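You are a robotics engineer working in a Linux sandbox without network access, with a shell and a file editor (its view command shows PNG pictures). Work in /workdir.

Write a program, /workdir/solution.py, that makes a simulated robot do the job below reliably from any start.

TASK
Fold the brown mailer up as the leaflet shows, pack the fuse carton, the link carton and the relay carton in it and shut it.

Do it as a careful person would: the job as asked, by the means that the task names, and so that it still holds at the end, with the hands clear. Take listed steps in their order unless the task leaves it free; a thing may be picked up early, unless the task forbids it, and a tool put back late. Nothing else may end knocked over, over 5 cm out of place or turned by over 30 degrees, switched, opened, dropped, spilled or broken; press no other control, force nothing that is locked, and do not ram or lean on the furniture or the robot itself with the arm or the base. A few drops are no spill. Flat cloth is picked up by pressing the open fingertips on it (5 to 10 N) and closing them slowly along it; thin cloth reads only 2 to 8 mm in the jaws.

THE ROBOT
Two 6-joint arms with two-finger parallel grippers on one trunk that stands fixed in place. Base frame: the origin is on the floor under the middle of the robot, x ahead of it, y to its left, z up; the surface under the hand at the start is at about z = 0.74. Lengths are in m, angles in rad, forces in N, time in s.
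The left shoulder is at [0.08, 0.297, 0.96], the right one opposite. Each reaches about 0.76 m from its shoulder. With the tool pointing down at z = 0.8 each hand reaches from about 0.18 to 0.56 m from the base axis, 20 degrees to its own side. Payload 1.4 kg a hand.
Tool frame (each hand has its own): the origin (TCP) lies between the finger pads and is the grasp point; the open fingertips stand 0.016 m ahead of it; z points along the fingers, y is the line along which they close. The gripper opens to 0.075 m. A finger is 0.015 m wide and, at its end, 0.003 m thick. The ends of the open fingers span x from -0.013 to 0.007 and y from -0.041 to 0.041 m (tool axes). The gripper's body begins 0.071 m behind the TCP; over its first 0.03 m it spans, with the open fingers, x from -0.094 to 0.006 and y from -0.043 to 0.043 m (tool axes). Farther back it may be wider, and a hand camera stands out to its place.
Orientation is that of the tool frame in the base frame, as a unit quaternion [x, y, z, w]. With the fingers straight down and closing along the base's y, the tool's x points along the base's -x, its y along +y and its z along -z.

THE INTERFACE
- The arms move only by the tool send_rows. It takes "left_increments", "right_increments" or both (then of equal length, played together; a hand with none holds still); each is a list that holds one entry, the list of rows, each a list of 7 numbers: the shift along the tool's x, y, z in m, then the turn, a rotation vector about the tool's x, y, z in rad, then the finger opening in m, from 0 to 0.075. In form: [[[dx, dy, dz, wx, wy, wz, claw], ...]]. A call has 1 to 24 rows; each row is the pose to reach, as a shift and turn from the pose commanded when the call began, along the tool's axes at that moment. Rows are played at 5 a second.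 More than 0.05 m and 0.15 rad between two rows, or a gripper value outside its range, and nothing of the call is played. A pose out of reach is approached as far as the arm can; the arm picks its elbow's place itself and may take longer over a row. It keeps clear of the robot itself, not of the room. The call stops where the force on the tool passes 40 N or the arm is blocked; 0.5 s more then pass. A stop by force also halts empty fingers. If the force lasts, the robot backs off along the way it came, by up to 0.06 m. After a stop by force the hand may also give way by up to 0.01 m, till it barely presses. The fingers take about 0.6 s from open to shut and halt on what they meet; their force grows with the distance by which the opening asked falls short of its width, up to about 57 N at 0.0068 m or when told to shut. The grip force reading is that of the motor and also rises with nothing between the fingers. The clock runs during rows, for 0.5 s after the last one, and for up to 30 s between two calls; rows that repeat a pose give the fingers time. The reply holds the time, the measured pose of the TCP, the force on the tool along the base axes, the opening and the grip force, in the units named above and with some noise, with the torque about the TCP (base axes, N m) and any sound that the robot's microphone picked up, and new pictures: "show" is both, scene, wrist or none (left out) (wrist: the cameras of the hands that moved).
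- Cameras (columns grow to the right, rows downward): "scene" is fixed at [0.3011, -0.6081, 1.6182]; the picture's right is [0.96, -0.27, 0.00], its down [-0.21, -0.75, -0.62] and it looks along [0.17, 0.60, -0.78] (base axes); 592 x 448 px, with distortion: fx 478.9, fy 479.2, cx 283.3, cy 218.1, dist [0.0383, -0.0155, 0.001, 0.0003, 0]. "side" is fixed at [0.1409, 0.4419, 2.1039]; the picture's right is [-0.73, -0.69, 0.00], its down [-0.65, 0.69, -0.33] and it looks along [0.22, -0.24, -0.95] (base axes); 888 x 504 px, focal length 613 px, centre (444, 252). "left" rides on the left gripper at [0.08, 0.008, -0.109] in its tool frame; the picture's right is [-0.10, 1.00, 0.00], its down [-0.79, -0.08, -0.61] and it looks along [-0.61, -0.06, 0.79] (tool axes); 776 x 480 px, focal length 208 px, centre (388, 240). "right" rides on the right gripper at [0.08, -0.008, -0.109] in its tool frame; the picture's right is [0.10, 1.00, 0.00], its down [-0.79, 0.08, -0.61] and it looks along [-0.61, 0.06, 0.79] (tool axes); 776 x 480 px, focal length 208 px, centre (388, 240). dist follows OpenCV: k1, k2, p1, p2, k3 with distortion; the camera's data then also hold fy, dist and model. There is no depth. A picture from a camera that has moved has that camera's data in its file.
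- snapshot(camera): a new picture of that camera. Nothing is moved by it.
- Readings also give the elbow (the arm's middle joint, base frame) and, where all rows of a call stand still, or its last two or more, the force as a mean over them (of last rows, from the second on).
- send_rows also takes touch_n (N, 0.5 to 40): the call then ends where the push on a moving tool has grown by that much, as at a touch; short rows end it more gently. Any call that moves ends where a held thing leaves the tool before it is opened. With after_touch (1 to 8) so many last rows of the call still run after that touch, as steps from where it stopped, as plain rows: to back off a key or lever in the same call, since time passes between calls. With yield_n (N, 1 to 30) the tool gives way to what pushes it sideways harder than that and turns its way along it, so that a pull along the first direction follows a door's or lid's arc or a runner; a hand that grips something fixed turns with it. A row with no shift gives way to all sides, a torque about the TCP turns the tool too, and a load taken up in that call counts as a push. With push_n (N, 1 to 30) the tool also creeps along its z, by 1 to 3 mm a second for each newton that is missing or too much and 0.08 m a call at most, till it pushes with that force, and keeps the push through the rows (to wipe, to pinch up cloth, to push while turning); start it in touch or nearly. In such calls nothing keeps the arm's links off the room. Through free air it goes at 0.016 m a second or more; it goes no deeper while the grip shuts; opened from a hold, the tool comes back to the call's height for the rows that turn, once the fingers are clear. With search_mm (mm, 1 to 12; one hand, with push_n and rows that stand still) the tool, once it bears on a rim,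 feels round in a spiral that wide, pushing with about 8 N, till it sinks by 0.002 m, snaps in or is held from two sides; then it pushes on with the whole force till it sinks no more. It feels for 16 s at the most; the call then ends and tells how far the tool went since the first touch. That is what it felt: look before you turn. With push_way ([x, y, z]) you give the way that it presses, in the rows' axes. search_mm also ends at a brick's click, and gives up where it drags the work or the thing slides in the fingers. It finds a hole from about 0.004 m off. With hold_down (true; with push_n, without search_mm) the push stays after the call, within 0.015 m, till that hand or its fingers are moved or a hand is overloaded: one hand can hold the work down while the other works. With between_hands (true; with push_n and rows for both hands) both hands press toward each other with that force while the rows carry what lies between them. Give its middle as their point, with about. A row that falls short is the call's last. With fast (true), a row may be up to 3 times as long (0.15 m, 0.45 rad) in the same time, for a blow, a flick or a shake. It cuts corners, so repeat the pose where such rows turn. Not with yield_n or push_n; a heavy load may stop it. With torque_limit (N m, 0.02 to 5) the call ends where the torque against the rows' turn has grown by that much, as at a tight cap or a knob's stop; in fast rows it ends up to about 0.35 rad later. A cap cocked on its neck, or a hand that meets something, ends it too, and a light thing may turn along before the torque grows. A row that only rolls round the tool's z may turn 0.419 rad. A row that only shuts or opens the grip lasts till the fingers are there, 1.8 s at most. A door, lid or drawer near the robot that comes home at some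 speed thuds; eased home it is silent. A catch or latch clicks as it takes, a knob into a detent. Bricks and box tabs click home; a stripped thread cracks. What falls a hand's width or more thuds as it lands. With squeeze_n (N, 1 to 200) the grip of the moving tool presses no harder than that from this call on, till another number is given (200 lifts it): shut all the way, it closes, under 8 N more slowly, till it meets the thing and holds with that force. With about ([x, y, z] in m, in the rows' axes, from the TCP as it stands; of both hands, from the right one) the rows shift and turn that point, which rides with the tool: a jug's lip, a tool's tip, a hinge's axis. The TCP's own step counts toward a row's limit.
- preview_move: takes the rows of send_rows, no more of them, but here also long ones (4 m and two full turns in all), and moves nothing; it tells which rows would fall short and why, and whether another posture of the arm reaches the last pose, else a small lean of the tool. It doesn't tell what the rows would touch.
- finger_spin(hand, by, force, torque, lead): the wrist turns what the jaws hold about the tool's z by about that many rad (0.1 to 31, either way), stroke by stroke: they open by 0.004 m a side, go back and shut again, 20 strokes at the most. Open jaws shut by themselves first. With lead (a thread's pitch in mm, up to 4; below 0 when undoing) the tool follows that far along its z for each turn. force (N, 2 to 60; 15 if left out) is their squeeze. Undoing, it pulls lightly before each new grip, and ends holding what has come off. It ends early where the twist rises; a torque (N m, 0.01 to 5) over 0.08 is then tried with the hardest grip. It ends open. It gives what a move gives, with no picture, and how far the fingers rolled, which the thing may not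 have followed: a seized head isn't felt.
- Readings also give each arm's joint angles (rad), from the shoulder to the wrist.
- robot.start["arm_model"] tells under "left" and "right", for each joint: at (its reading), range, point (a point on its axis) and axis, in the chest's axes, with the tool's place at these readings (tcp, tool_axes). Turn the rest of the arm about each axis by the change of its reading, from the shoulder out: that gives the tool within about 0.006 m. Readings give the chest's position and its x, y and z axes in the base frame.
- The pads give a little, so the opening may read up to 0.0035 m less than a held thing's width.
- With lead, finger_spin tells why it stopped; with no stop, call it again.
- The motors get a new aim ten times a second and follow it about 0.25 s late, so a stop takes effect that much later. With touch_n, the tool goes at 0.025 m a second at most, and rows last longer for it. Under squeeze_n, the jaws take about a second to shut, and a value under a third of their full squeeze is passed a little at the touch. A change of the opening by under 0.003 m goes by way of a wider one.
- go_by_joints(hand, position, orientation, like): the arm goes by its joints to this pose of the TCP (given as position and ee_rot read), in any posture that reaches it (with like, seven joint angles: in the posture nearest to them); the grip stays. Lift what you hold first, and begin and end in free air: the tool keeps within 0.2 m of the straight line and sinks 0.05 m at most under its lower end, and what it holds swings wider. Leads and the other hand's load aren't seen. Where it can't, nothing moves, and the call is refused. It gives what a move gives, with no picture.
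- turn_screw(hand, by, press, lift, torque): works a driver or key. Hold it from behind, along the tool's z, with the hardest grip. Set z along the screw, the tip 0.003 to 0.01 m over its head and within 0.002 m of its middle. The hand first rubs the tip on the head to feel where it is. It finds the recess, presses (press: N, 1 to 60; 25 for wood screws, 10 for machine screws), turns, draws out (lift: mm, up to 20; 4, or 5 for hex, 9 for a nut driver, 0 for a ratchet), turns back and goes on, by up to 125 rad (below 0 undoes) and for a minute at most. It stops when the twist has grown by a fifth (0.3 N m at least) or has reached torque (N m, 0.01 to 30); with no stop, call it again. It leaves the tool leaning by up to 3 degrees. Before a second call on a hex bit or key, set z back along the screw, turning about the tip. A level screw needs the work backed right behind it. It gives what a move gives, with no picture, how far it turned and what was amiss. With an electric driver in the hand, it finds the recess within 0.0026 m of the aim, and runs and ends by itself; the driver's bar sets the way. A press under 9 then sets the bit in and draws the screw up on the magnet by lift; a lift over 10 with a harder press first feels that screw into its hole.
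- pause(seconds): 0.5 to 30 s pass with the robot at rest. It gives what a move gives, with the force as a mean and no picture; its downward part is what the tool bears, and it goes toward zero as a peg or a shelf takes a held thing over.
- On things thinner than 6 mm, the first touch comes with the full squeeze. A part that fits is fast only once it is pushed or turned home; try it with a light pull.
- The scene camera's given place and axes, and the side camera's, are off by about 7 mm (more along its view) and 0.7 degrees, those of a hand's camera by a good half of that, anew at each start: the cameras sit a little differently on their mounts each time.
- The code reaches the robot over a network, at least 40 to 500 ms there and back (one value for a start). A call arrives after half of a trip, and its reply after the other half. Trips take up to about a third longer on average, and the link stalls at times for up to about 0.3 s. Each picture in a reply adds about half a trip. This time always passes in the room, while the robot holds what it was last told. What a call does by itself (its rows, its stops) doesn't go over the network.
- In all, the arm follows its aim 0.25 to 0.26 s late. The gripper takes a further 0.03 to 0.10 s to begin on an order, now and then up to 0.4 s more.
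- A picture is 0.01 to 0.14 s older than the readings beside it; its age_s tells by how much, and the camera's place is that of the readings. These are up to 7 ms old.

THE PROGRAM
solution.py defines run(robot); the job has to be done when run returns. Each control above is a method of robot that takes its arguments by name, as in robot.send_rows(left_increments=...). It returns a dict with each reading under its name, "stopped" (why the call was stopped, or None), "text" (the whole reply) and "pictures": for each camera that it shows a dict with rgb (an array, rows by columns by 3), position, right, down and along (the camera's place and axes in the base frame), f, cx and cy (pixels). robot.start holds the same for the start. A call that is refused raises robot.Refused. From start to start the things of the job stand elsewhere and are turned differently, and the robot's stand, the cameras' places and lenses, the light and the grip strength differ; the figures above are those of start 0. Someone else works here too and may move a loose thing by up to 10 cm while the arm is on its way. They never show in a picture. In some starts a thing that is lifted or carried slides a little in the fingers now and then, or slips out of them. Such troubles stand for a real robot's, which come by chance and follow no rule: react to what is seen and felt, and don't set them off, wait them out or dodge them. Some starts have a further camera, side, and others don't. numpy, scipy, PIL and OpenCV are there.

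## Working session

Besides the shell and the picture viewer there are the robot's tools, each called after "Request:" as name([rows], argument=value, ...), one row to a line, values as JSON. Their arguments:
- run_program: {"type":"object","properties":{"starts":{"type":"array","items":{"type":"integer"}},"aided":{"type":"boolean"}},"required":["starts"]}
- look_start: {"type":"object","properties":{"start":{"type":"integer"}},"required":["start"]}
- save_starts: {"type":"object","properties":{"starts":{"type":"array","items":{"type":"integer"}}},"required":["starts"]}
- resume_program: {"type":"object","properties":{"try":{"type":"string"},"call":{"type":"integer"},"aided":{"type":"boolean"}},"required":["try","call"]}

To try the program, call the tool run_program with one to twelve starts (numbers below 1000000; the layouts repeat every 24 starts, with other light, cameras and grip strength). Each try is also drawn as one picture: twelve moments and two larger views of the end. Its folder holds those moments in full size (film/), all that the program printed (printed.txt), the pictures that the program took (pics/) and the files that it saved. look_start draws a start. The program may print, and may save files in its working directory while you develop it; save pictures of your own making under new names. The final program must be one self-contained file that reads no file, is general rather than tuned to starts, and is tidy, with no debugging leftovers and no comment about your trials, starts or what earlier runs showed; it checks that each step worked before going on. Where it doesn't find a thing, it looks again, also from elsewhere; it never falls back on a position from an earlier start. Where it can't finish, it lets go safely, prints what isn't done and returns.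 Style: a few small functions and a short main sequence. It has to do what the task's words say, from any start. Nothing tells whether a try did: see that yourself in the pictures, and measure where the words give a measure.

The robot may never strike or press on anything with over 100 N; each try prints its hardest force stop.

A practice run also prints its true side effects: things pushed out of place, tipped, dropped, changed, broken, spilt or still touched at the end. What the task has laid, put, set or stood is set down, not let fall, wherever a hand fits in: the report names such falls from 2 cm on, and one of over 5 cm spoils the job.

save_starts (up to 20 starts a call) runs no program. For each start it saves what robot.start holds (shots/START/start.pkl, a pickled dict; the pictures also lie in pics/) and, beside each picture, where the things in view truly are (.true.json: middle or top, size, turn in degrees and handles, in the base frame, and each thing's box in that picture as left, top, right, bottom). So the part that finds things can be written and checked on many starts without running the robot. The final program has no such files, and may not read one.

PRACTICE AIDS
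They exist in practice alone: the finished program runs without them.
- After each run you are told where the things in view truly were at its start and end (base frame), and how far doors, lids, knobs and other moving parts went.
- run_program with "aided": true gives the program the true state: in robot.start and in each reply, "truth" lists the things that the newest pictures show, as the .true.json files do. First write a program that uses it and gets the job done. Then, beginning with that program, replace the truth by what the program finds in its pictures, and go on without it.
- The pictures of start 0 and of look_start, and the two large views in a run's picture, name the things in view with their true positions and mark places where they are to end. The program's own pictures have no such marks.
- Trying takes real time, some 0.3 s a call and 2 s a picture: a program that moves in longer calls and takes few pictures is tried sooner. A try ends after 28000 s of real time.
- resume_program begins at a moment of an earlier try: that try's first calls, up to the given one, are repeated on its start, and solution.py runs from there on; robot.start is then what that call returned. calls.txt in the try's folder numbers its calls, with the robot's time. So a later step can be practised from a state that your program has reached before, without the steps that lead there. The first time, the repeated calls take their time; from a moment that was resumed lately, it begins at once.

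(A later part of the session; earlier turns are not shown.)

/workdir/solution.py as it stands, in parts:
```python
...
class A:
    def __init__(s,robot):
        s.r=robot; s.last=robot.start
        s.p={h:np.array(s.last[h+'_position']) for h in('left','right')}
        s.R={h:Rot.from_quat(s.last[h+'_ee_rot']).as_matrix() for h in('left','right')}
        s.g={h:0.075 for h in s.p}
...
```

```bash
cd /workdir; mkdir -p t; cat > t/u.py <<'E'
import cv2,numpy as np,json,glob
def load(p):
    c=json.load(open(p[:-4]+'.json'))
    for k in('position','right','down','along','dist'):
        if k in c: c[k]=np.array(c[k],float)
    c['rgb']=cv2.imread(p)[:,:,::-1].copy(); return c
def proj(c,P):
    d=np.asarray(P,float)-c['position']; z=d@c['along']; x=d@c['right']/z; y=d@c['down']/z
    if 'dist' in c:
        k1,k2,p1,p2,k3=c['dist']; r=x*x+y*y; k=1+k1*r+k2*r*r+k3*r**3
        x,y=x*k+2*p1*x*y+p2*(r+2*x*x),y*k+p1*(r+2*y*y)+2*p2*x*y
    return np.stack([c['cx']+c['f']*x,c['cy']+c.get('fy',c['f'])*y],-1)
def truth(s):
    T={}
    for f in glob.glob(f'/workdir/shots/{s}/pics/*.true.json'):
        for t in json.load(open(f))['things']: T[t['name']]=t
    return T
def mont(files,out,cols=3,scale=1.,crop=None):
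    ims=[]
    for f in files:
        im=cv2.imread(f) if isinstance(f,str) else f
        if crop: im=im[crop[1]:crop[3],crop[0]:crop[2]]
        im=cv2.resize(im,None,fx=scale,fy=scale,interpolation=cv2.INTER_CUBIC if scale>1 else cv2.INTER_AREA)
        if isinstance(f,str): cv2.putText(im,f.split('/')[-1][:-4],(3,14),0,0.5,(0,0,255),1)
        ims.append(im)
    H=max(i.shape[0] for i in ims);W=max(i.shape[1] for i in ims)
    rows=-(-len(ims)//cols); M=np.zeros((rows*H,cols*W,3),np.uint8)
    for k,i in enumerate(ims): M[k//cols*H:k//cols*H+i.shape[0],k%cols*W:k%cols*W+i.shape[1]]=i
    cv2.imwrite(out,M)
E
cat > /tmp/r.py <<'E'
import sys; sys.path.insert(0,'/workdir/t')
from u import *
S=2000 # px/m
X,Y=np.meshgrid(np.arange(-0.26,0.26,1/S),np.arange(0.33,-0.15,-1/S))
def rect(c,s):
    t=truth(s)['brown mailer']; a=np.radians(t['yaw']); x,y,_=t['centre']
    P=np.stack([x+X*np.cos(a)-Y*np.sin(a),y+X*np.sin(a)+Y*np.cos(a),X*0+0.743],-1)
    uv=proj(c,P).astype(np.float32)
    return cv2.remap(c['rgb'][:,:,::-1],uv[...,0],uv[...,1],cv2.INTER_CUBIC)
mont([rect(load('shots/23/pics/000_scene.png'),23),rect(load('shots/10/pics/000_scene.png'),10)],'v/a.jpg',2,0.9)
d='runs/004_start22/pics/'
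ims=[cv2.imread(d+f) for f in['006_left.png','007_left.png','008_left.png','008_right.png']]
ims=[(255*(i/255.)**0.55).astype(np.uint8) for i in ims]
mont(ims,'v/b.jpg',2)
E
python3 /tmp/r.py; python3 -c "
import os
for g in ['osmesa','egl']:
    os.system(f'MUJOCO_GL={g} python3 -c \"import mujoco;m=mujoco.MjModel.from_xml_string(\'<mujoco/>\');r=mujoco.Renderer(m);print(1)\" 2>&1 | tail -1')"
```

```text
AttributeError: 'NoneType' object has no attribute 'glGetError'
AttributeError: 'NoneType' object has no attribute 'eglQueryString'
```

View /workdir/v/a.jpg

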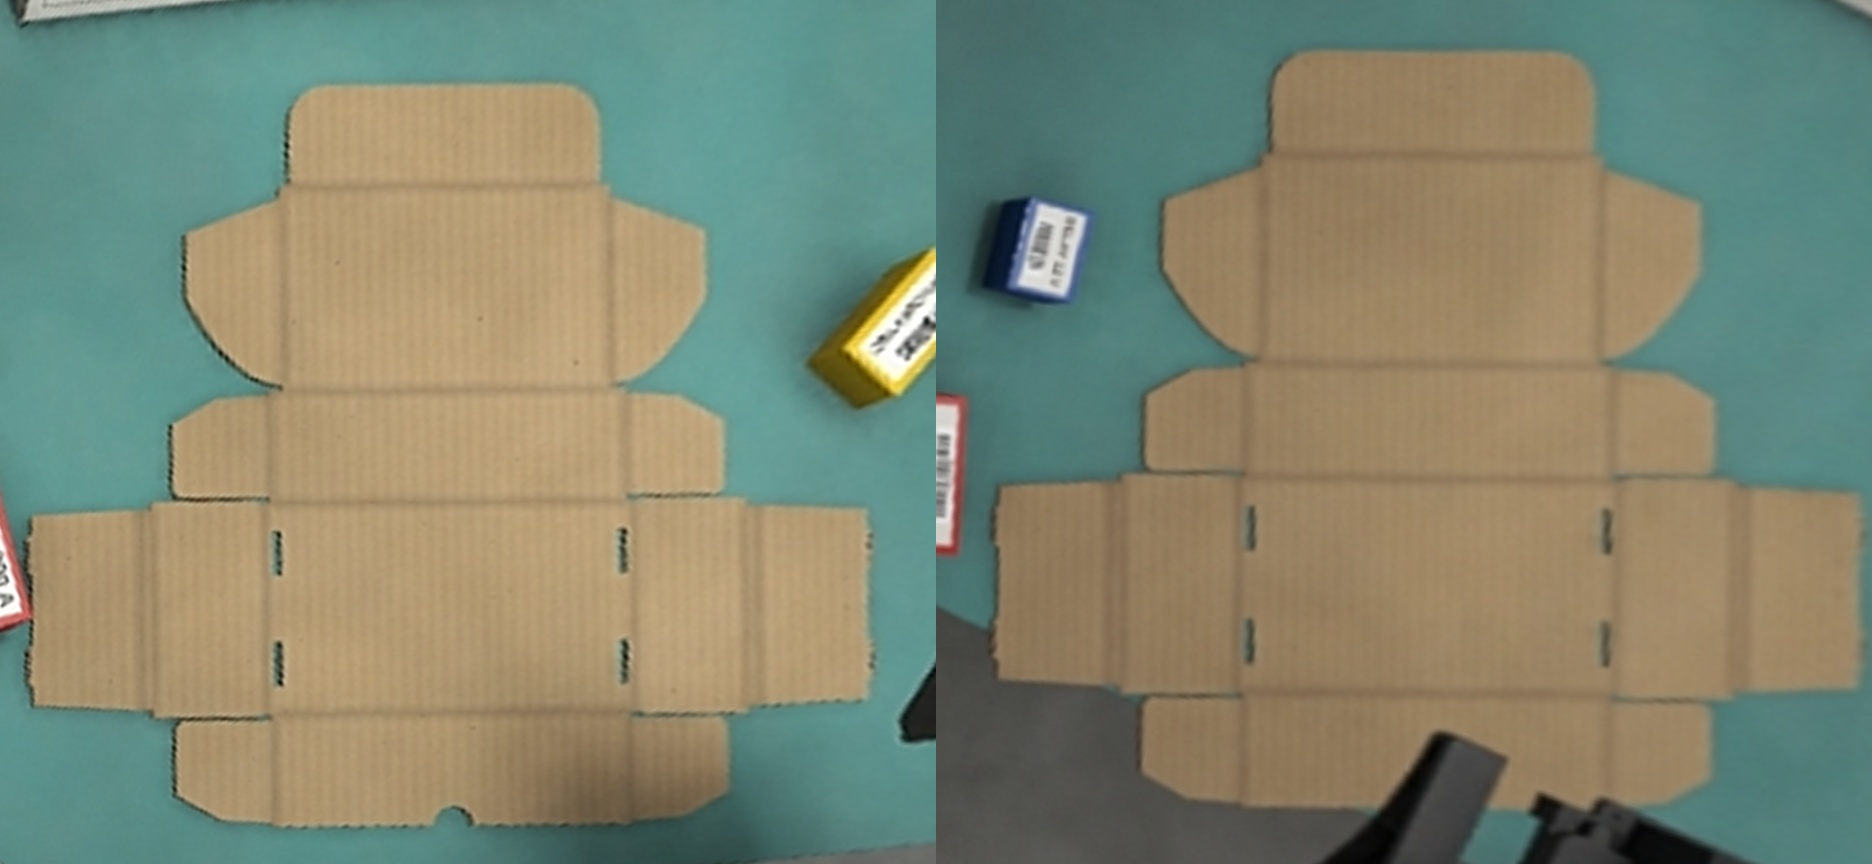

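View /workdir/v/b.jpg

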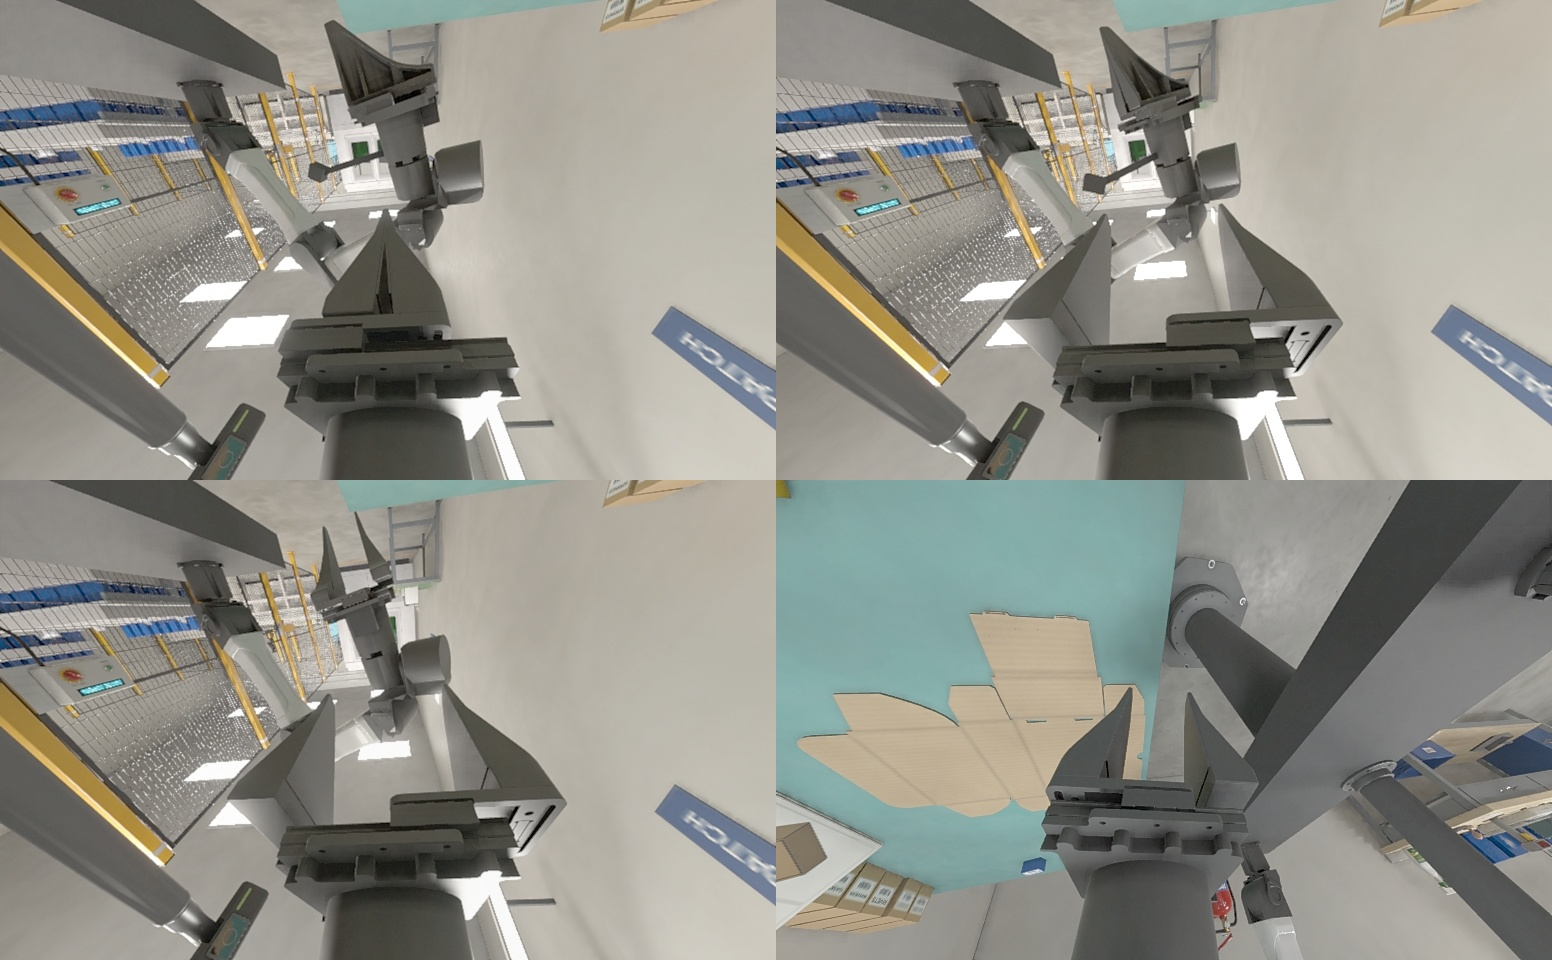

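```bash
cd /workdir; cat > /tmp/r.py <<'E'
import sys; sys.path.insert(0,'/workdir/t')
from u import *
from collections import defaultdict
D=defaultdict(list); POSE={}
for s in range(24):
    T=truth(s); n='brown mailer '
    v=sum(np.array(T[n+'right '+k][q])-np.array(T[n+'left '+k][q]) for k in('inner wall','wall top','outer wall') for q in('centre','pivot') if n+'right '+k in T and n+'left '+k in T)
    a=np.arctan2(v[1],v[0]) if np.ndim(v) else np.radians(T['brown mailer']['yaw'])
    c=np.array(T['brown mailer']['centre']); R=np.array([[np.cos(a),np.sin(a)],[-np.sin(a),np.cos(a)]]); POSE[s]=(c,a)
    for k,t in T.items():
        for q in('centre','pivot','handles'):
            if 'pivot' in t and q in t:
                p=R@(np.array(t[q]).reshape(-1)[:2]-c[:2])*1000; p[0]=abs(p[0]) if('left' in k or 'right' in k) else p[0]
                D[k[13:].replace('left ','').replace('right ',''),q].append(p)
for k in sorted(D): print(k,len(D[k]),np.mean(D[k],0).round(2),np.std(D[k],0).round(1))
S=3000
X,Y=np.meshgrid(np.arange(-0.25,0.25001,1/S),np.arange(0.31,-0.14,-1/S))
def rect(c,s):
    (x,y,_),a=POSE[s]
    P=np.stack([x+X*np.cos(a)-Y*np.sin(a),y+X*np.sin(a)+Y*np.cos(a),X*0+0.7425],-1)
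    uv=proj(c,P).astype(np.float32)
    return cv2.remap(c['rgb'][:,:,::-1],uv[...,0],uv[...,1],cv2.INTER_CUBIC).astype(np.float32)
def feat(i): return (i[...,2]-i[...,1])/(i.sum(-1)+30)
ref=rect(load('shots/23/pics/000_scene.png'),23)
acc=[];Hs=[]
sm=lambda i:cv2.resize(i,None,fx=1/3,fy=1/3,interpolation=cv2.INTER_AREA)
K=np.array([[3,0,1],[0,3,1],[0,0,1.]])
for s in range(24):
  for cam in('scene','side'):
    im=rect(load(f'shots/{s}/pics/000_{cam}.png'),s)
    ok=((im.max(-1)-im.min(-1))/(im.max(-1)+1)>0.2)&(im.max(-1)>70)
    if ok.mean()<0.7: continue
    H=np.eye(3,dtype=np.float32)
    try:
        for b in(8,2): cc,H=cv2.findTransformECC(cv2.GaussianBlur(sm(feat(ref)),(0,0),b),cv2.GaussianBlur(sm(feat(im)),(0,0),b),H,cv2.MOTION_HOMOGRAPHY,(3,40,1e-5),cv2.erode(cv2.dilate(sm(ok.astype(np.uint8)),np.ones((7,7))),np.ones((17,17))),1)
    except Exception as e: continue
    if cc<0.99: continue
    H=K@H@np.linalg.inv(K); Hs.append(H/H[2,2])
    w=cv2.warpPerspective(im,H,im.shape[1::-1],flags=cv2.INTER_CUBIC|cv2.WARP_INVERSE_MAP)
    acc.append((w/np.median(w[800:1000,600:900],axis=(0,1))*[110,150,190]).clip(0,255).astype(np.uint8))
print(len(acc))
m=np.median(acc,0).astype(np.uint8)
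m=cv2.warpPerspective(m,np.mean(Hs,0),m.shape[1::-1])
cv2.imwrite('v/avg.png',m)
g=m[...,2].astype(float); f=feat(m.astype(float))
from scipy.signal import find_peaks
xs=X[0]*1000; ys=Y[:,0]*1000
def row(y0,y1):
    k=(ys>y0)&(ys<y1); p=g[k].mean(0); q=f[k].mean(0); th=(q.max()+q.min())/2
    print('Y',y0,y1,'crease',[round(xs[i],1) for i in find_peaks(-p,prominence=5)[0] if q[i]>th],'edge',xs[np.nonzero(np.diff(q>th))[0]].round(1))
def col(x0,x1):
    k=(xs>x0)&(xs<x1); p=g[:,k].mean(1); q=f[:,k].mean(1); th=(q.max()+q.min())/2
    print('X',x0,x1,'crease',[round(ys[i],1) for i in find_peaks(-p,prominence=5)[0] if q[i]>th],'edge',ys[np.nonzero(np.diff(q>th))[0]].round(1))
np.set_printoptions(legacy='1.25')
for r in[(-10,10),(25,35),(-100,-70),(70,100),(180,200),(245,270)]: row(*r)
for r in[(-60,-20),(20,60),(110,125),(-125,-110),(180,220),(-220,-180),(95,98),(-98,-95)]: col(*r)
for x in range(-250,251,10): cv2.line(m,(int((x+250)*3),0),(int((x+250)*3),m.shape[0]),(255,255,255) if x%50==0 else (200,200,200),1) if x>=0 else 0
for y in range(-140,311,10): cv2.line(m,(750,int((310-y)*3)),(m.shape[1],int((310-y)*3)),(255,255,255) if y%50==0 else (200,200,200),1); cv2.putText(m,str(y),(1460,int((310-y)*3)),0,0.4,(0,0,0))
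cv2.imwrite('v/a.jpg',m)
E
python3 /tmp/r.py
```

```text
('back ear', 'centre') 31 [126.24  89.  ] [0.5 0.5]
('back ear', 'handles') 31 [147.01  85.01] [0.4 0.5]
('back ear', 'pivot') 31 [100.    91.12] [0.5 0.6]
('back wall', 'centre') 21 [8.000e-02 9.055e+01] [0.5 0.4]
('back wall', 'pivot') 21 [ 0.09 59.03] [0.4 0.4]
('front ear', 'centre') 39 [126.2  -89.23] [0.4 0.5]
('front ear', 'handles') 39 [146.75 -85.37] [0.4 0.6]
('front ear', 'pivot') 39 [ 99.88 -91.44] [0.4 0.5]
('front wall', 'centre') 21 [-9.000e-02 -9.027e+01] [0.5 0.3]
('front wall', 'pivot') 21 [  0.1  -59.01] [0.4 0.4]
('inner wall', 'centre') 34 [ 2.0425e+02 -1.8000e-01] [0.4 0.7]
('inner wall', 'handles') 34 [227.39  -0.24] [0.5 0.6]
('inner wall', 'pivot') 34 [ 1.7326e+02 -1.0000e-01] [0.4 0.7]
('lid', 'centre') 10 [  0.36 179.29] [1.  0.5]
('lid', 'pivot') 10 [  0.26 121.84] [0.4 0.4]
('lid wing', 'centre') 20 [115.39 180.02] [0.8 0.5]
('lid wing', 'handles') 20 [138.08 192.04] [0.7 0.7]
('lid wing', 'pivot') 20 [ 92.06 177.71] [0.8 0.5]
('outer wall', 'centre') 40 [ 1.3502e+02 -8.0000e-02] [0.5 0.6]
('outer wall', 'pivot') 40 [103.41  -0.13] [0.4 0.5]
('tuck flap', 'centre') 8 [  0.43 264.49] [1.1 0.5]
('tuck flap', 'handles') 8 [  0.45 284.49] [1.1 0.5]
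('tuck flap', 'pivot') 8 [  0.45 236.14] [1.1 0.3]
('wall top', 'centre') 40 [ 1.6988e+02 -1.5000e-01] [0.4 0.6]
('wall top', 'pivot') 40 [166.32  -0.27] [0.4 0.6]
7
Y -10 10 crease [-229.3, -174.3, -166.7, -143.0, -120.0, -104.3, -80.7, -43.0, 10.3, 25.7, 72.0, 86.3, 101.3, 131.0, 138.7, 164.0, 170.7, 219.3, 233.7, 241.0] edge [-241.7 -236.7  245.   245.7]
Y 25 35 crease [-185.3, -173.7, -167.0, -151.3, -58.0, -35.0, -20.0, -12.3, -4.3, 18.0, 34.0, 56.7, 64.0, 163.3, 170.7, 197.0, 226.7] edge [-238.  -100.7  -95.7   92.3   97.   245.   245.7  247. ]
Y -100 -70 crease [-100.7, -83.3, -37.7, 8.0, 16.0, 23.3, 38.0, 77.0, 98.3] edge [-242.3 -157.   153.7  225.3]
Y 70 100 crease [-101.3, -5.3, 2.3, 10.0, 18.0, 25.3, 32.7, 40.7, 48.3, 56.0, 63.3, 78.7, 98.3] edge [-241.  -156.7  153.3  201. ]
Y 180 200 crease [-129.0, -92.3, -83.0, -75.3, -60.0, -52.0, -44.7, -36.7, -29.3, -21.7, -14.0, -6.3, 1.0, 9.0, 16.7, 24.0, 32.0, 47.3, 90.3, 107.0, 114.3] edge [-240.  -148.   145.3  245. ]
Y 245 270 crease [-71.0, -56.0, -48.0, -32.7, -17.7, 5.0, 12.7, 44.0, 73.7] edge [-239.3  -89.3   86.   245. ]
X -60 -20 crease [237.0, 122.3, 60.3, -57.3] edge [ 306.7  294.7 -120.7 -132.3]
X 20 60 crease [237.0, 122.7, 60.0, -58.0] edge [ 307.   294.3 -121.3 -133. ]
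X 110 125 crease [62.3, -60.3] edge [ 307.3  221.7  134.   120.7 -125.  -134. ]
X -125 -110 crease [62.7, -60.0] edge [ 306.7  223.3  135.7  120.3 -117.3 -131.3]
X 180 220 crease [123.0, 46.7] edge [ 307.7  151.    97.7   95.3   93.7   57.   -54.7 -134.7]
X -220 -180 crease [] edge [ 307.    57.   -53.7 -130.7]
X 95 98 crease [201.7, 125.7, 61.0, 39.0, 28.3, 25.7, -20.7, -28.7, -39.3] edge [ 307.   229.3 -127.3 -130.  -131.3 -132.3 -132.7 -133.7]
X -98 -95 crease [125.3, 60.7, 42.7, 39.3, 24.0, -25.0, -37.7, -40.7, -57.7] edge [ 306.7  231.    37.    31.7   30.3   29.3   28.3   28.  -120.3 -131.7]
```

View /workdir/v/a.jpg

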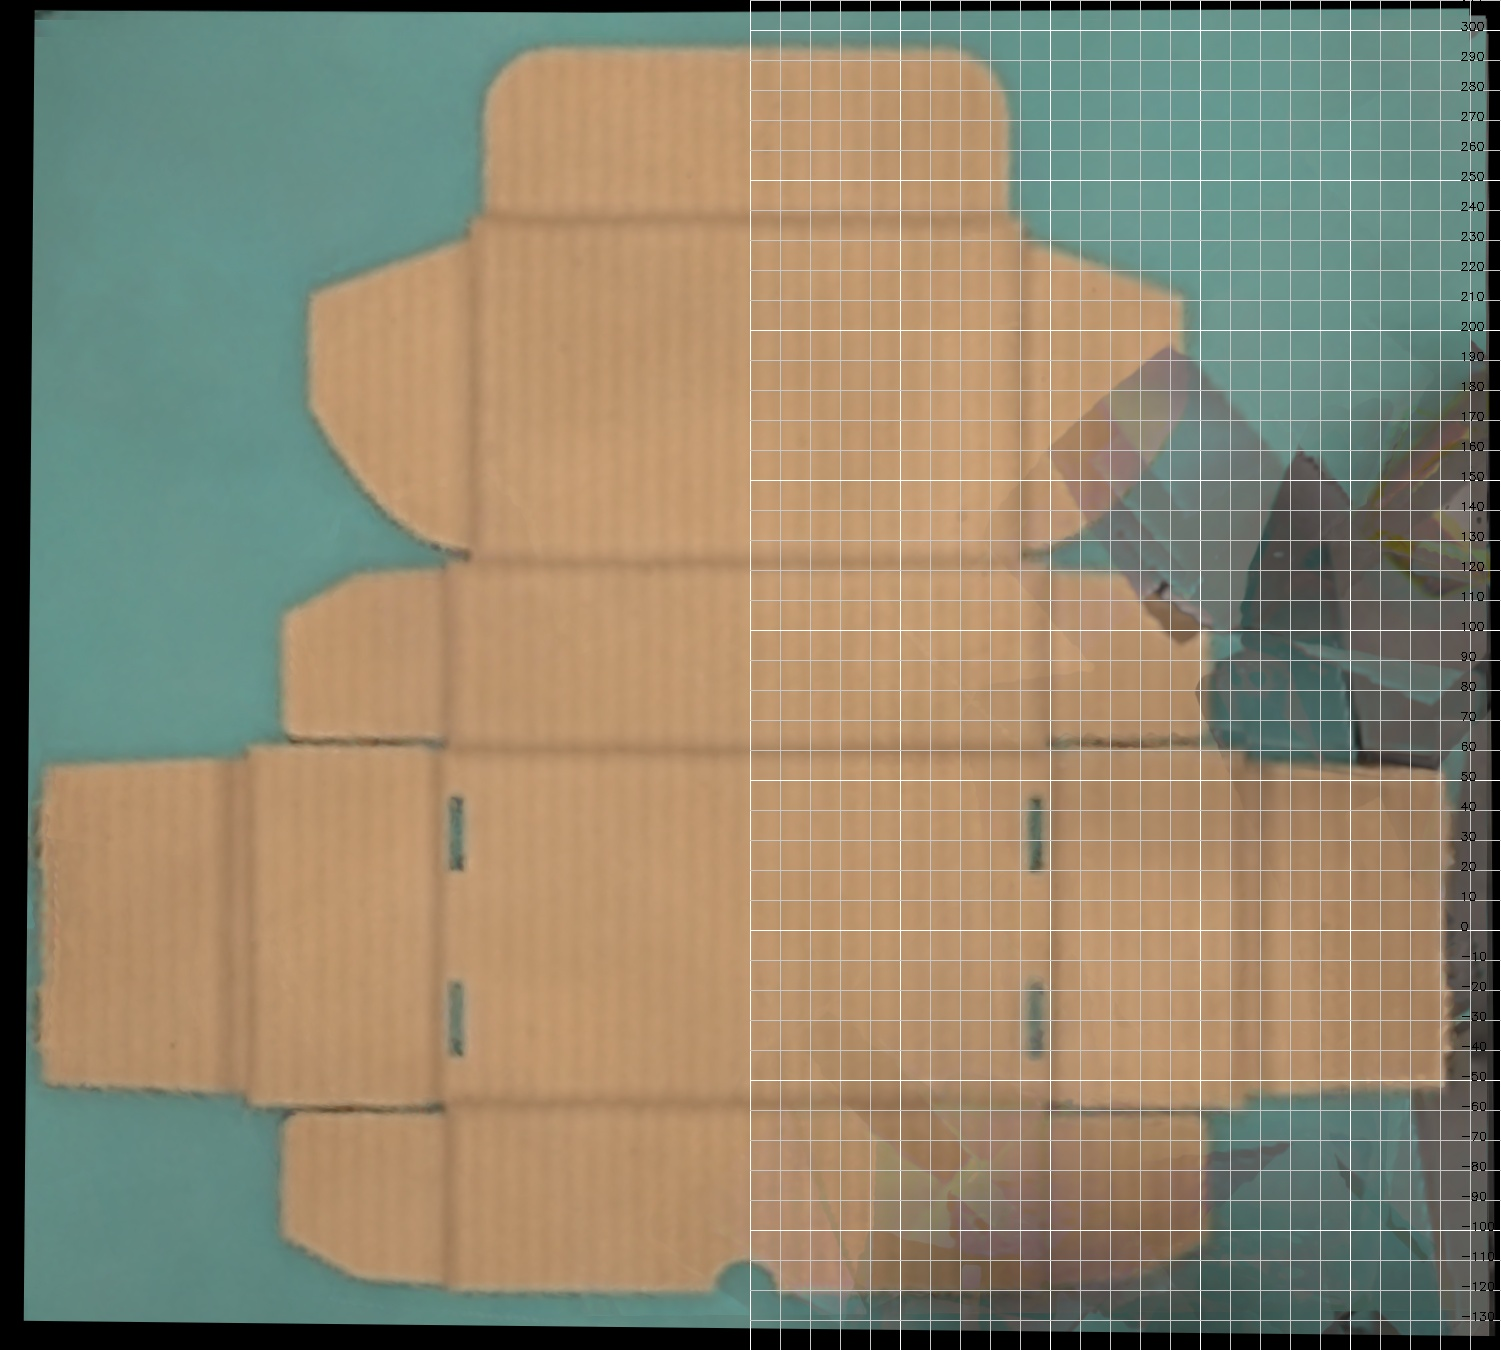

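```bash
cd /workdir; mkdir -p src exp
cat > b.sh <<'E'
#!/bin/bash
cd /workdir; cat src/*.py "$@" > solution.py; python3 -m py_compile solution.py; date
E
chmod +x b.sh
cat > src/10_kin.py <<'E'
import cv2
import numpy as np
from scipy.optimize import least_squares
from scipy.spatial.transform import Rotation

TABLE = 740.0
X, Y, Z = np.eye(3)


def turn(axis, degrees):
    return cv2.Rodrigues(np.radians(degrees) * np.asarray(axis, float))[0]


def pose(place=(0, 0, 0), axes=np.eye(3)):
    result = np.eye(4)
    result[:3, :3], result[:3, 3] = axes, place
    return result


def hinge(point, axis, degrees):
    axes = turn(axis, degrees)
    return pose(point - axes @ point, axes)


def carry(frame, points):
    return np.asarray(points, float) @ frame[:3, :3].T + frame[:3, 3]


def nudge(six):
    return pose(six[:3], cv2.Rodrigues(np.asarray(six[3:], float))[0])


def offset(start, end):
    """Shift and rotation vector from one pose to another, in the axes of the first."""
    step = np.linalg.inv(start) @ end
    return np.r_[step[:3, 3], Rotation.from_matrix(step[:3, :3]).as_rotvec()]


class Chain:
    """Kinematics of one arm."""

    def __init__(self, model, chest):
        self.used = [i for i, (low, high) in enumerate(model["range"]) if high > low]
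        self.home = np.array(model["at"])[self.used]
        self.limits = np.array(model["range"])[self.used]
        self.points = 1000 * (np.array(model["point"])[self.used] + chest)
        axes = np.array(model["axis"])[self.used]
        self.axes = axes / np.linalg.norm(axes, axis=1)[:, None]
        self.tool = pose(1000 * (np.array(model["tcp"]) + chest),
                         Rotation.from_matrix(np.transpose(model["tool_axes"])).as_matrix())

    def links(self, joints):
        frame, frames = np.eye(4), []
        for point, axis, angle in zip(self.points, self.axes, np.degrees(joints - self.home)):
            frame = frame @ hinge(point, axis, angle)
            frames.append(frame)
        return np.array(frames)

    def forward(self, joints):
        """The tool's pose and its Jacobian."""
        frames = self.links(joints)
        tool = frames[-1] @ self.tool
        axes = np.einsum("nij,nj->ni", frames[:, :3, :3], self.axes)
        points = np.einsum("nij,nj->ni", frames[:, :3, :3], self.points) + frames[:, :3, 3]
        return tool, np.c_[np.cross(axes, tool[:3, 3] - points), axes].T

    def inverse(self, goal, joints):
        """Joint angles for a pose of the tool, or None where it is out of reach."""
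        for _ in range(40):
            tool, jacobian = self.forward(joints)
            miss = (offset(tool, goal).reshape(2, 3) @ tool[:3, :3].T).ravel()
            if np.abs(miss[:3]).max() < 0.02 and np.abs(miss[3:]).max() < 2e-4:
                return joints
            step = np.linalg.lstsq(jacobian, miss, rcond=1e-7)[0]
            joints = np.clip(joints + step * min(1, 0.4 / np.abs(step).max()), *self.limits.T)
        return None


def pointing(heading, tilt, roll=0):
    """Tool axes: the fingers lean from straight down by tilt toward heading, then roll."""
    return turn(Z, heading) @ turn(Y, 180 - tilt) @ turn(Z, -roll)
E
cat > exp/cal.py <<'E'

import pickle
def read(r,h): return pose(1000*np.array(r[h+'_position']),Rotation.from_quat(r[h+'_ee_rot']).as_matrix())
def run(robot):
    s=robot.start; H=('left','right')
    ch={h:Chain(s['arm_model'][h],np.array([0,0,0.96])) for h in H}
    aim={h:read(s,h) for h in H}; L=[dict(s,pictures=None)]
    rng=np.random.default_rng(1)
    def path(h,T):
        d=offset(aim[h],T); n=int(max(np.linalg.norm(d[:3])/40,np.linalg.norm(d[3:])/0.14))+1
        return [d*i/n for i in range(1,n+1)]
    def ok(h,T):
        q=ch[h].home; P=path(h,T)
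        for d in P:
            q=ch[h].inverse(aim[h]@nudge(d),q)
            if q is None or q[2]<0.45 or (q<ch[h].limits[:,0]+0.06).any() or (q>ch[h].limits[:,1]-0.06).any(): return False
        return len(P)<23
    def go(h,T,**k):
        P=path(h,T)
        r=robot.send_rows(**{h+'_increments':[[[*(d[:3]/1000).tolist(),*d[3:].tolist(),0.0] for d in P+P[-1:]]]},**k)
        aim[h]=T
        if r['stopped'] or 'reach' in r['text']: print(r['text'])
        L.append(dict(r,pictures=None,aim=T,hand=h,call=len(L)))
    for h,sg in zip(H,(1,-1)): go(h,pose([250,sg*450,1000],pointing(sg*30,10)))
    robot.snapshot(camera='scene'); L.append(None)
    for h,sg in zip(H,(1,-1)):
        n=0
        while n<22:
            T=pose([rng.uniform(330,540),rng.uniform(-120,200) if sg>0 else rng.uniform(-150,130),rng.uniform(815,920)],turn(Z,-sg*45)@turn(Y,-rng.uniform(0,55))@turn(X,rng.uniform(-35,35))@pointing(0,0,rng.uniform(-100,100)))
            if ok(h,T): go(h,T,show='wrist'); n+=1
        go(h,pose([350,sg*200,950],pointing(-sg*20,10)))
        go(h,pose([250,sg*450,1000],pointing(sg*30,10)))
    pickle.dump(L,open('log.pkl','wb'))
E
./b.sh exp/cal.py
```

```text
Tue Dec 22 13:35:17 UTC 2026
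```

Request:
run_program(starts=[22,23,18])

```text
start 22: the program ran to its end; ended at 138 s after 51 calls; force stops 0; side effects: none; picture: runs/005_start22/film.png
truly, at the start (base frame, m): brown mailer middle [0.454, 0.046, 0.741], turned -89.0 degrees; fuse carton middle [0.479, 0.416, 0.754], turned -91.0 degrees; brown mailer inside top [0.458, 0.046, 0.743], turned -89.0 degrees; link carton middle [0.613, -0.283, 0.752], turned -21.0 degrees; relay carton middle [0.624, 0.507, 0.755], turned 13.0 degrees; brown mailer right front ear middle [0.367, -0.082, 0.741], turned to -0.0 degrees (shut 90.0, open 0.0); brown mailer front wall middle [0.364, 0.044, 0.741], turned to 0.0 degrees (shut 90.0, open 0.0); brown mailer right outer wall middle [0.456, -0.089, 0.741], turned to -0.0 degrees (shut 90.0, open 0.0); brown mailer right wall top middle [0.456, -0.124, 0.741], turned to 0.0 degrees (shut 90.0, open 0.0); brown mailer left front ear middle [0.363, 0.171, 0.741], turned to -0.0 degrees (shut 90.0, open 0.0); brown mailer right inner wall middle [0.457, -0.158, 0.741], turned to 0.0 degrees (shut 90.0, open 0.0); brown mailer left outer wall middle [0.452, 0.181, 0.741], turned to -0.0 degrees (shut 90.0, open 0.0); brown mailer right back ear middle [0.545, -0.079, 0.741], turned to 0.0 degrees (shut 90.0, open 0.0); brown mailer back wall middle [0.545, 0.047, 0.741], turned to -0.0 degrees (shut 90.0, open 0.0); brown mailer left wall top middle [0.451, 0.216, 0.741], turned to 0.0 degrees (shut 90.0, open 0.0); brown mailer left inner wall middle [0.451, 0.25, 0.741], turned to 0.0 degrees (shut 90.0, open 0.0)
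truly, at the end (base frame, m): brown mailer middle [0.454, 0.046, 0.741], turned -89.0 degrees; fuse carton middle [0.479, 0.416, 0.754], turned -91.0 degrees; brown mailer inside top [0.458, 0.046, 0.743], turned -89.0 degrees; link carton middle [0.613, -0.283, 0.752], turned -21.0 degrees; relay carton middle [0.624, 0.507, 0.755], turned 13.0 degrees; brown mailer left inner wall middle [0.451, 0.25, 0.741], turned to 0.0 degrees (shut 90.0, open 0.0); brown mailer left front ear middle [0.363, 0.171, 0.741], turned to -0.0 degrees (shut 90.0, open 0.0); brown mailer left wall top middle [0.451, 0.216, 0.741], turned to 0.0 degrees (shut 90.0, open 0.0); brown mailer left outer wall middle [0.452, 0.181, 0.741], turned to -0.0 degrees (shut 90.0, open 0.0)
truly, parts that move: brown mailer right front ear turns from 90 (shut) to 0 (open) degrees: -0 at the start, -0 to -0 on the way, -0 at the end; brown mailer front wall turns from 90 (shut) to 0 (open) degrees: 0 at the start, 0 to 0 on the way, 0 at the end; brown mailer right outer wall turns from 90 (shut) to 0 (open) degrees: -0 at the start, -0 to -0 on the way, -0 at the end; brown mailer right wall top turns from 90 (shut) to 0 (open) degrees: 0 at the start, 0 to 0 on the way, 0 at the end; brown mailer left front ear turns from 90 (shut) to 0 (open) degrees: -0 at the start, -0 to -0 on the way, -0 at the end; brown mailer right inner wall turns from 90 (shut) to 0 (open) degrees: 0 at the start, 0 to 0 on the way, 0 at the end; brown mailer left outer wall turns from 90 (shut) to 0 (open) degrees: -0 at the start, -0 to -0 on the way, -0 at the end; brown mailer right back ear turns from 90 (shut) to 0 (open) degrees: 0 at the start, 0 to 0 on the way, 0 at the end

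start 23: the program ran to its end; ended at 144 s after 51 calls; force stops 0; side effects: none; picture: runs/005_start23/film.png
truly, at the start (base frame, m): brown mailer middle [0.429, 0.007, 0.741], turned -96.0 degrees; fuse carton middle [0.483, 0.275, 0.754], turned -171.0 degrees; brown mailer inside top [0.433, 0.007, 0.743], turned -96.0 degrees; link carton middle [0.554, -0.25, 0.752], turned -48.0 degrees; relay carton middle [0.579, 0.296, 0.755], turned 110.0 degrees; brown mailer right front ear middle [0.328, -0.109, 0.741], turned to -0.0 degrees (shut 90.0, open 0.0); brown mailer right outer wall middle [0.415, -0.127, 0.741], turned to -0.0 degrees (shut 90.0, open 0.0); brown mailer front wall middle [0.339, 0.016, 0.741], turned to 0.0 degrees (shut 90.0, open 0.0); brown mailer right wall top middle [0.412, -0.162, 0.741], turned to 0.0 degrees (shut 90.0, open 0.0); brown mailer right inner wall middle [0.408, -0.196, 0.741], turned to 0.0 degrees (shut 90.0, open 0.0); brown mailer right back ear middle [0.505, -0.127, 0.741], turned to 0.0 degrees (shut 90.0, open 0.0); brown mailer back wall middle [0.519, -0.002, 0.741], turned to -0.0 degrees (shut 90.0, open 0.0); brown mailer left front ear middle [0.353, 0.142, 0.741], turned to -0.0 degrees (shut 90.0, open 0.0); brown mailer left outer wall middle [0.442, 0.141, 0.741], turned to -0.0 degrees (shut 90.0, open 0.0); brown mailer right lid wing middle [0.597, -0.126, 0.741], turned to 0.0 degrees (shut 90.0, open 0.0); brown mailer left wall top middle [0.446, 0.176, 0.741], turned to 0.0 degrees (shut 90.0, open 0.0)
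truly, at the end (base frame, m): brown mailer middle [0.429, 0.007, 0.741], turned -96.0 degrees; fuse carton middle [0.483, 0.275, 0.754], turned -171.0 degrees; brown mailer inside top [0.433, 0.007, 0.743], turned -96.0 degrees; link carton middle [0.554, -0.25, 0.752], turned -48.0 degrees; relay carton middle [0.579, 0.296, 0.755], turned 110.0 degrees; brown mailer right inner wall middle [0.408, -0.196, 0.741], turned to 0.0 degrees (shut 90.0, open 0.0); brown mailer left inner wall middle [0.449, 0.21, 0.741], turned to 0.0 degrees (shut 90.0, open 0.0); brown mailer right wall top middle [0.412, -0.162, 0.741], turned to 0.0 degrees (shut 90.0, open 0.0); brown mailer left front ear middle [0.353, 0.142, 0.741], turned to -0.0 degrees (shut 90.0, open 0.0); brown mailer left wall top middle [0.446, 0.176, 0.741], turned to 0.0 degrees (shut 90.0, open 0.0); brown mailer right front ear middle [0.328, -0.109, 0.741], turned to -0.0 degrees (shut 90.0, open 0.0); brown mailer right outer wall middle [0.415, -0.127, 0.741], turned to -0.0 degrees (shut 90.0, open 0.0)
truly, parts that move: brown mailer right front ear turns from 90 (shut) to 0 (open) degrees: -0 at the start, -0 to -0 on the way, -0 at the end; brown mailer right outer wall turns from 90 (shut) to 0 (open) degrees: -0 at the start, -0 to -0 on the way, -0 at the end; brown mailer front wall turns from 90 (shut) to 0 (open) degrees: 0 at the start, 0 to 0 on the way, 0 at the end; brown mailer right wall top turns from 90 (shut) to 0 (open) degrees: 0 at the start, 0 to 0 on the way, 0 at the end; brown mailer right inner wall turns from 90 (shut) to 0 (open) degrees: 0 at the start, 0 to 0 on the way, 0 at the end; brown mailer right back ear turns from 90 (shut) to 0 (open) degrees: 0 at the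 start, 0 to 0 on the way, 0 at the end; brown mailer back wall turns from 90 (shut) to 0 (open) degrees: -0 at the start, -0 to -0 on the way, -0 at the end; brown mailer left front ear turns from 90 (shut) to 0 (open) degrees: -0 at the start, -0 to -0 on the way, -0 at the end

start 18: the program ran to its end; ended at 150 s after 51 calls; force stops 0; side effects: none; picture: runs/005_start18/film.png
truly, at the start (base frame, m): brown mailer middle [0.409, -0.043, 0.741], turned -93.0 degrees; fuse carton middle [0.433, 0.261, 0.754], turned -68.0 degrees; brown mailer inside top [0.413, -0.043, 0.743], turned -93.0 degrees; link carton middle [0.328, -0.363, 0.752], turned -79.0 degrees; relay carton middle [0.325, 0.262, 0.755], turned -172.0 degrees; brown mailer right front ear middle [0.313, -0.165, 0.741], turned to -0.0 degrees (shut 90.0, open 0.0); brown mailer front wall middle [0.319, -0.038, 0.741], turned to 0.0 degrees (shut 90.0, open 0.0); brown mailer right outer wall middle [0.402, -0.178, 0.741], turned to -0.0 degrees (shut 90.0, open 0.0); brown mailer right wall top middle [0.4, -0.213, 0.741], turned to 0.0 degrees (shut 90.0, open 0.0); brown mailer right inner wall middle [0.398, -0.247, 0.741], turned to 0.0 degrees (shut 90.0, open 0.0); brown mailer right back ear middle [0.491, -0.174, 0.741], turned to 0.0 degrees (shut 90.0, open 0.0); brown mailer back wall middle [0.499, -0.048, 0.741], turned to -0.0 degrees (shut 90.0, open 0.0); brown mailer left front ear middle [0.326, 0.087, 0.741], turned to -0.0 degrees (shut 90.0, open 0.0); brown mailer left outer wall middle [0.416, 0.092, 0.741], turned to -0.0 degrees (shut 90.0, open 0.0); brown mailer left wall top middle [0.418, 0.126, 0.741], turned to 0.0 degrees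 (shut 90.0, open 0.0); brown mailer left back ear middle [0.504, 0.078, 0.741], turned to 0.0 degrees (shut 90.0, open 0.0)
truly, at the end (base frame, m): brown mailer middle [0.409, -0.043, 0.741], turned -93.0 degrees; fuse carton middle [0.433, 0.261, 0.754], turned -68.0 degrees; brown mailer inside top [0.413, -0.043, 0.743], turned -93.0 degrees; link carton middle [0.328, -0.363, 0.752], turned -79.0 degrees; relay carton middle [0.325, 0.262, 0.755], turned -172.0 degrees; brown mailer right inner wall middle [0.398, -0.247, 0.741], turned to 0.0 degrees (shut 90.0, open 0.0); brown mailer right wall top middle [0.4, -0.213, 0.741], turned to 0.0 degrees (shut 90.0, open 0.0); brown mailer right front ear middle [0.313, -0.165, 0.741], turned to -0.0 degrees (shut 90.0, open 0.0); brown mailer right outer wall middle [0.402, -0.178, 0.741], turned to -0.0 degrees (shut 90.0, open 0.0); brown mailer left inner wall middle [0.419, 0.161, 0.741], turned to 0.0 degrees (shut 90.0, open 0.0)
truly, parts that move: brown mailer right front ear turns from 90 (shut) to 0 (open) degrees: -0 at the start, -0 to -0 on the way, -0 at the end; brown mailer front wall turns from 90 (shut) to 0 (open) degrees: 0 at the start, 0 to 0 on the way, 0 at the end; brown mailer right outer wall turns from 90 (shut) to 0 (open) degrees: -0 at the start, -0 to -0 on the way, -0 at the end; brown mailer right wall top turns from 90 (shut) to 0 (open) degrees: 0 at the start, 0 to 0 on the way, 0 at the end; brown mailer right inner wall turns from 90 (shut) to 0 (open) degrees: 0 at the start, 0 to 0 on the way, 0 at the end; brown mailer right back ear turns from 90 (shut) to 0 (open) degrees: 0 at the start, 0 to 0 on the way, 0 at the end; brown mailer back wall turns from 90 (shut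) to 0 (open) degrees: -0 at the start, -0 to -0 on the way, -0 at the end; brown mailer left front ear turns from 90 (shut) to 0 (open) degrees: -0 at the start, -0 to -0 on the way, -0 at the end
```

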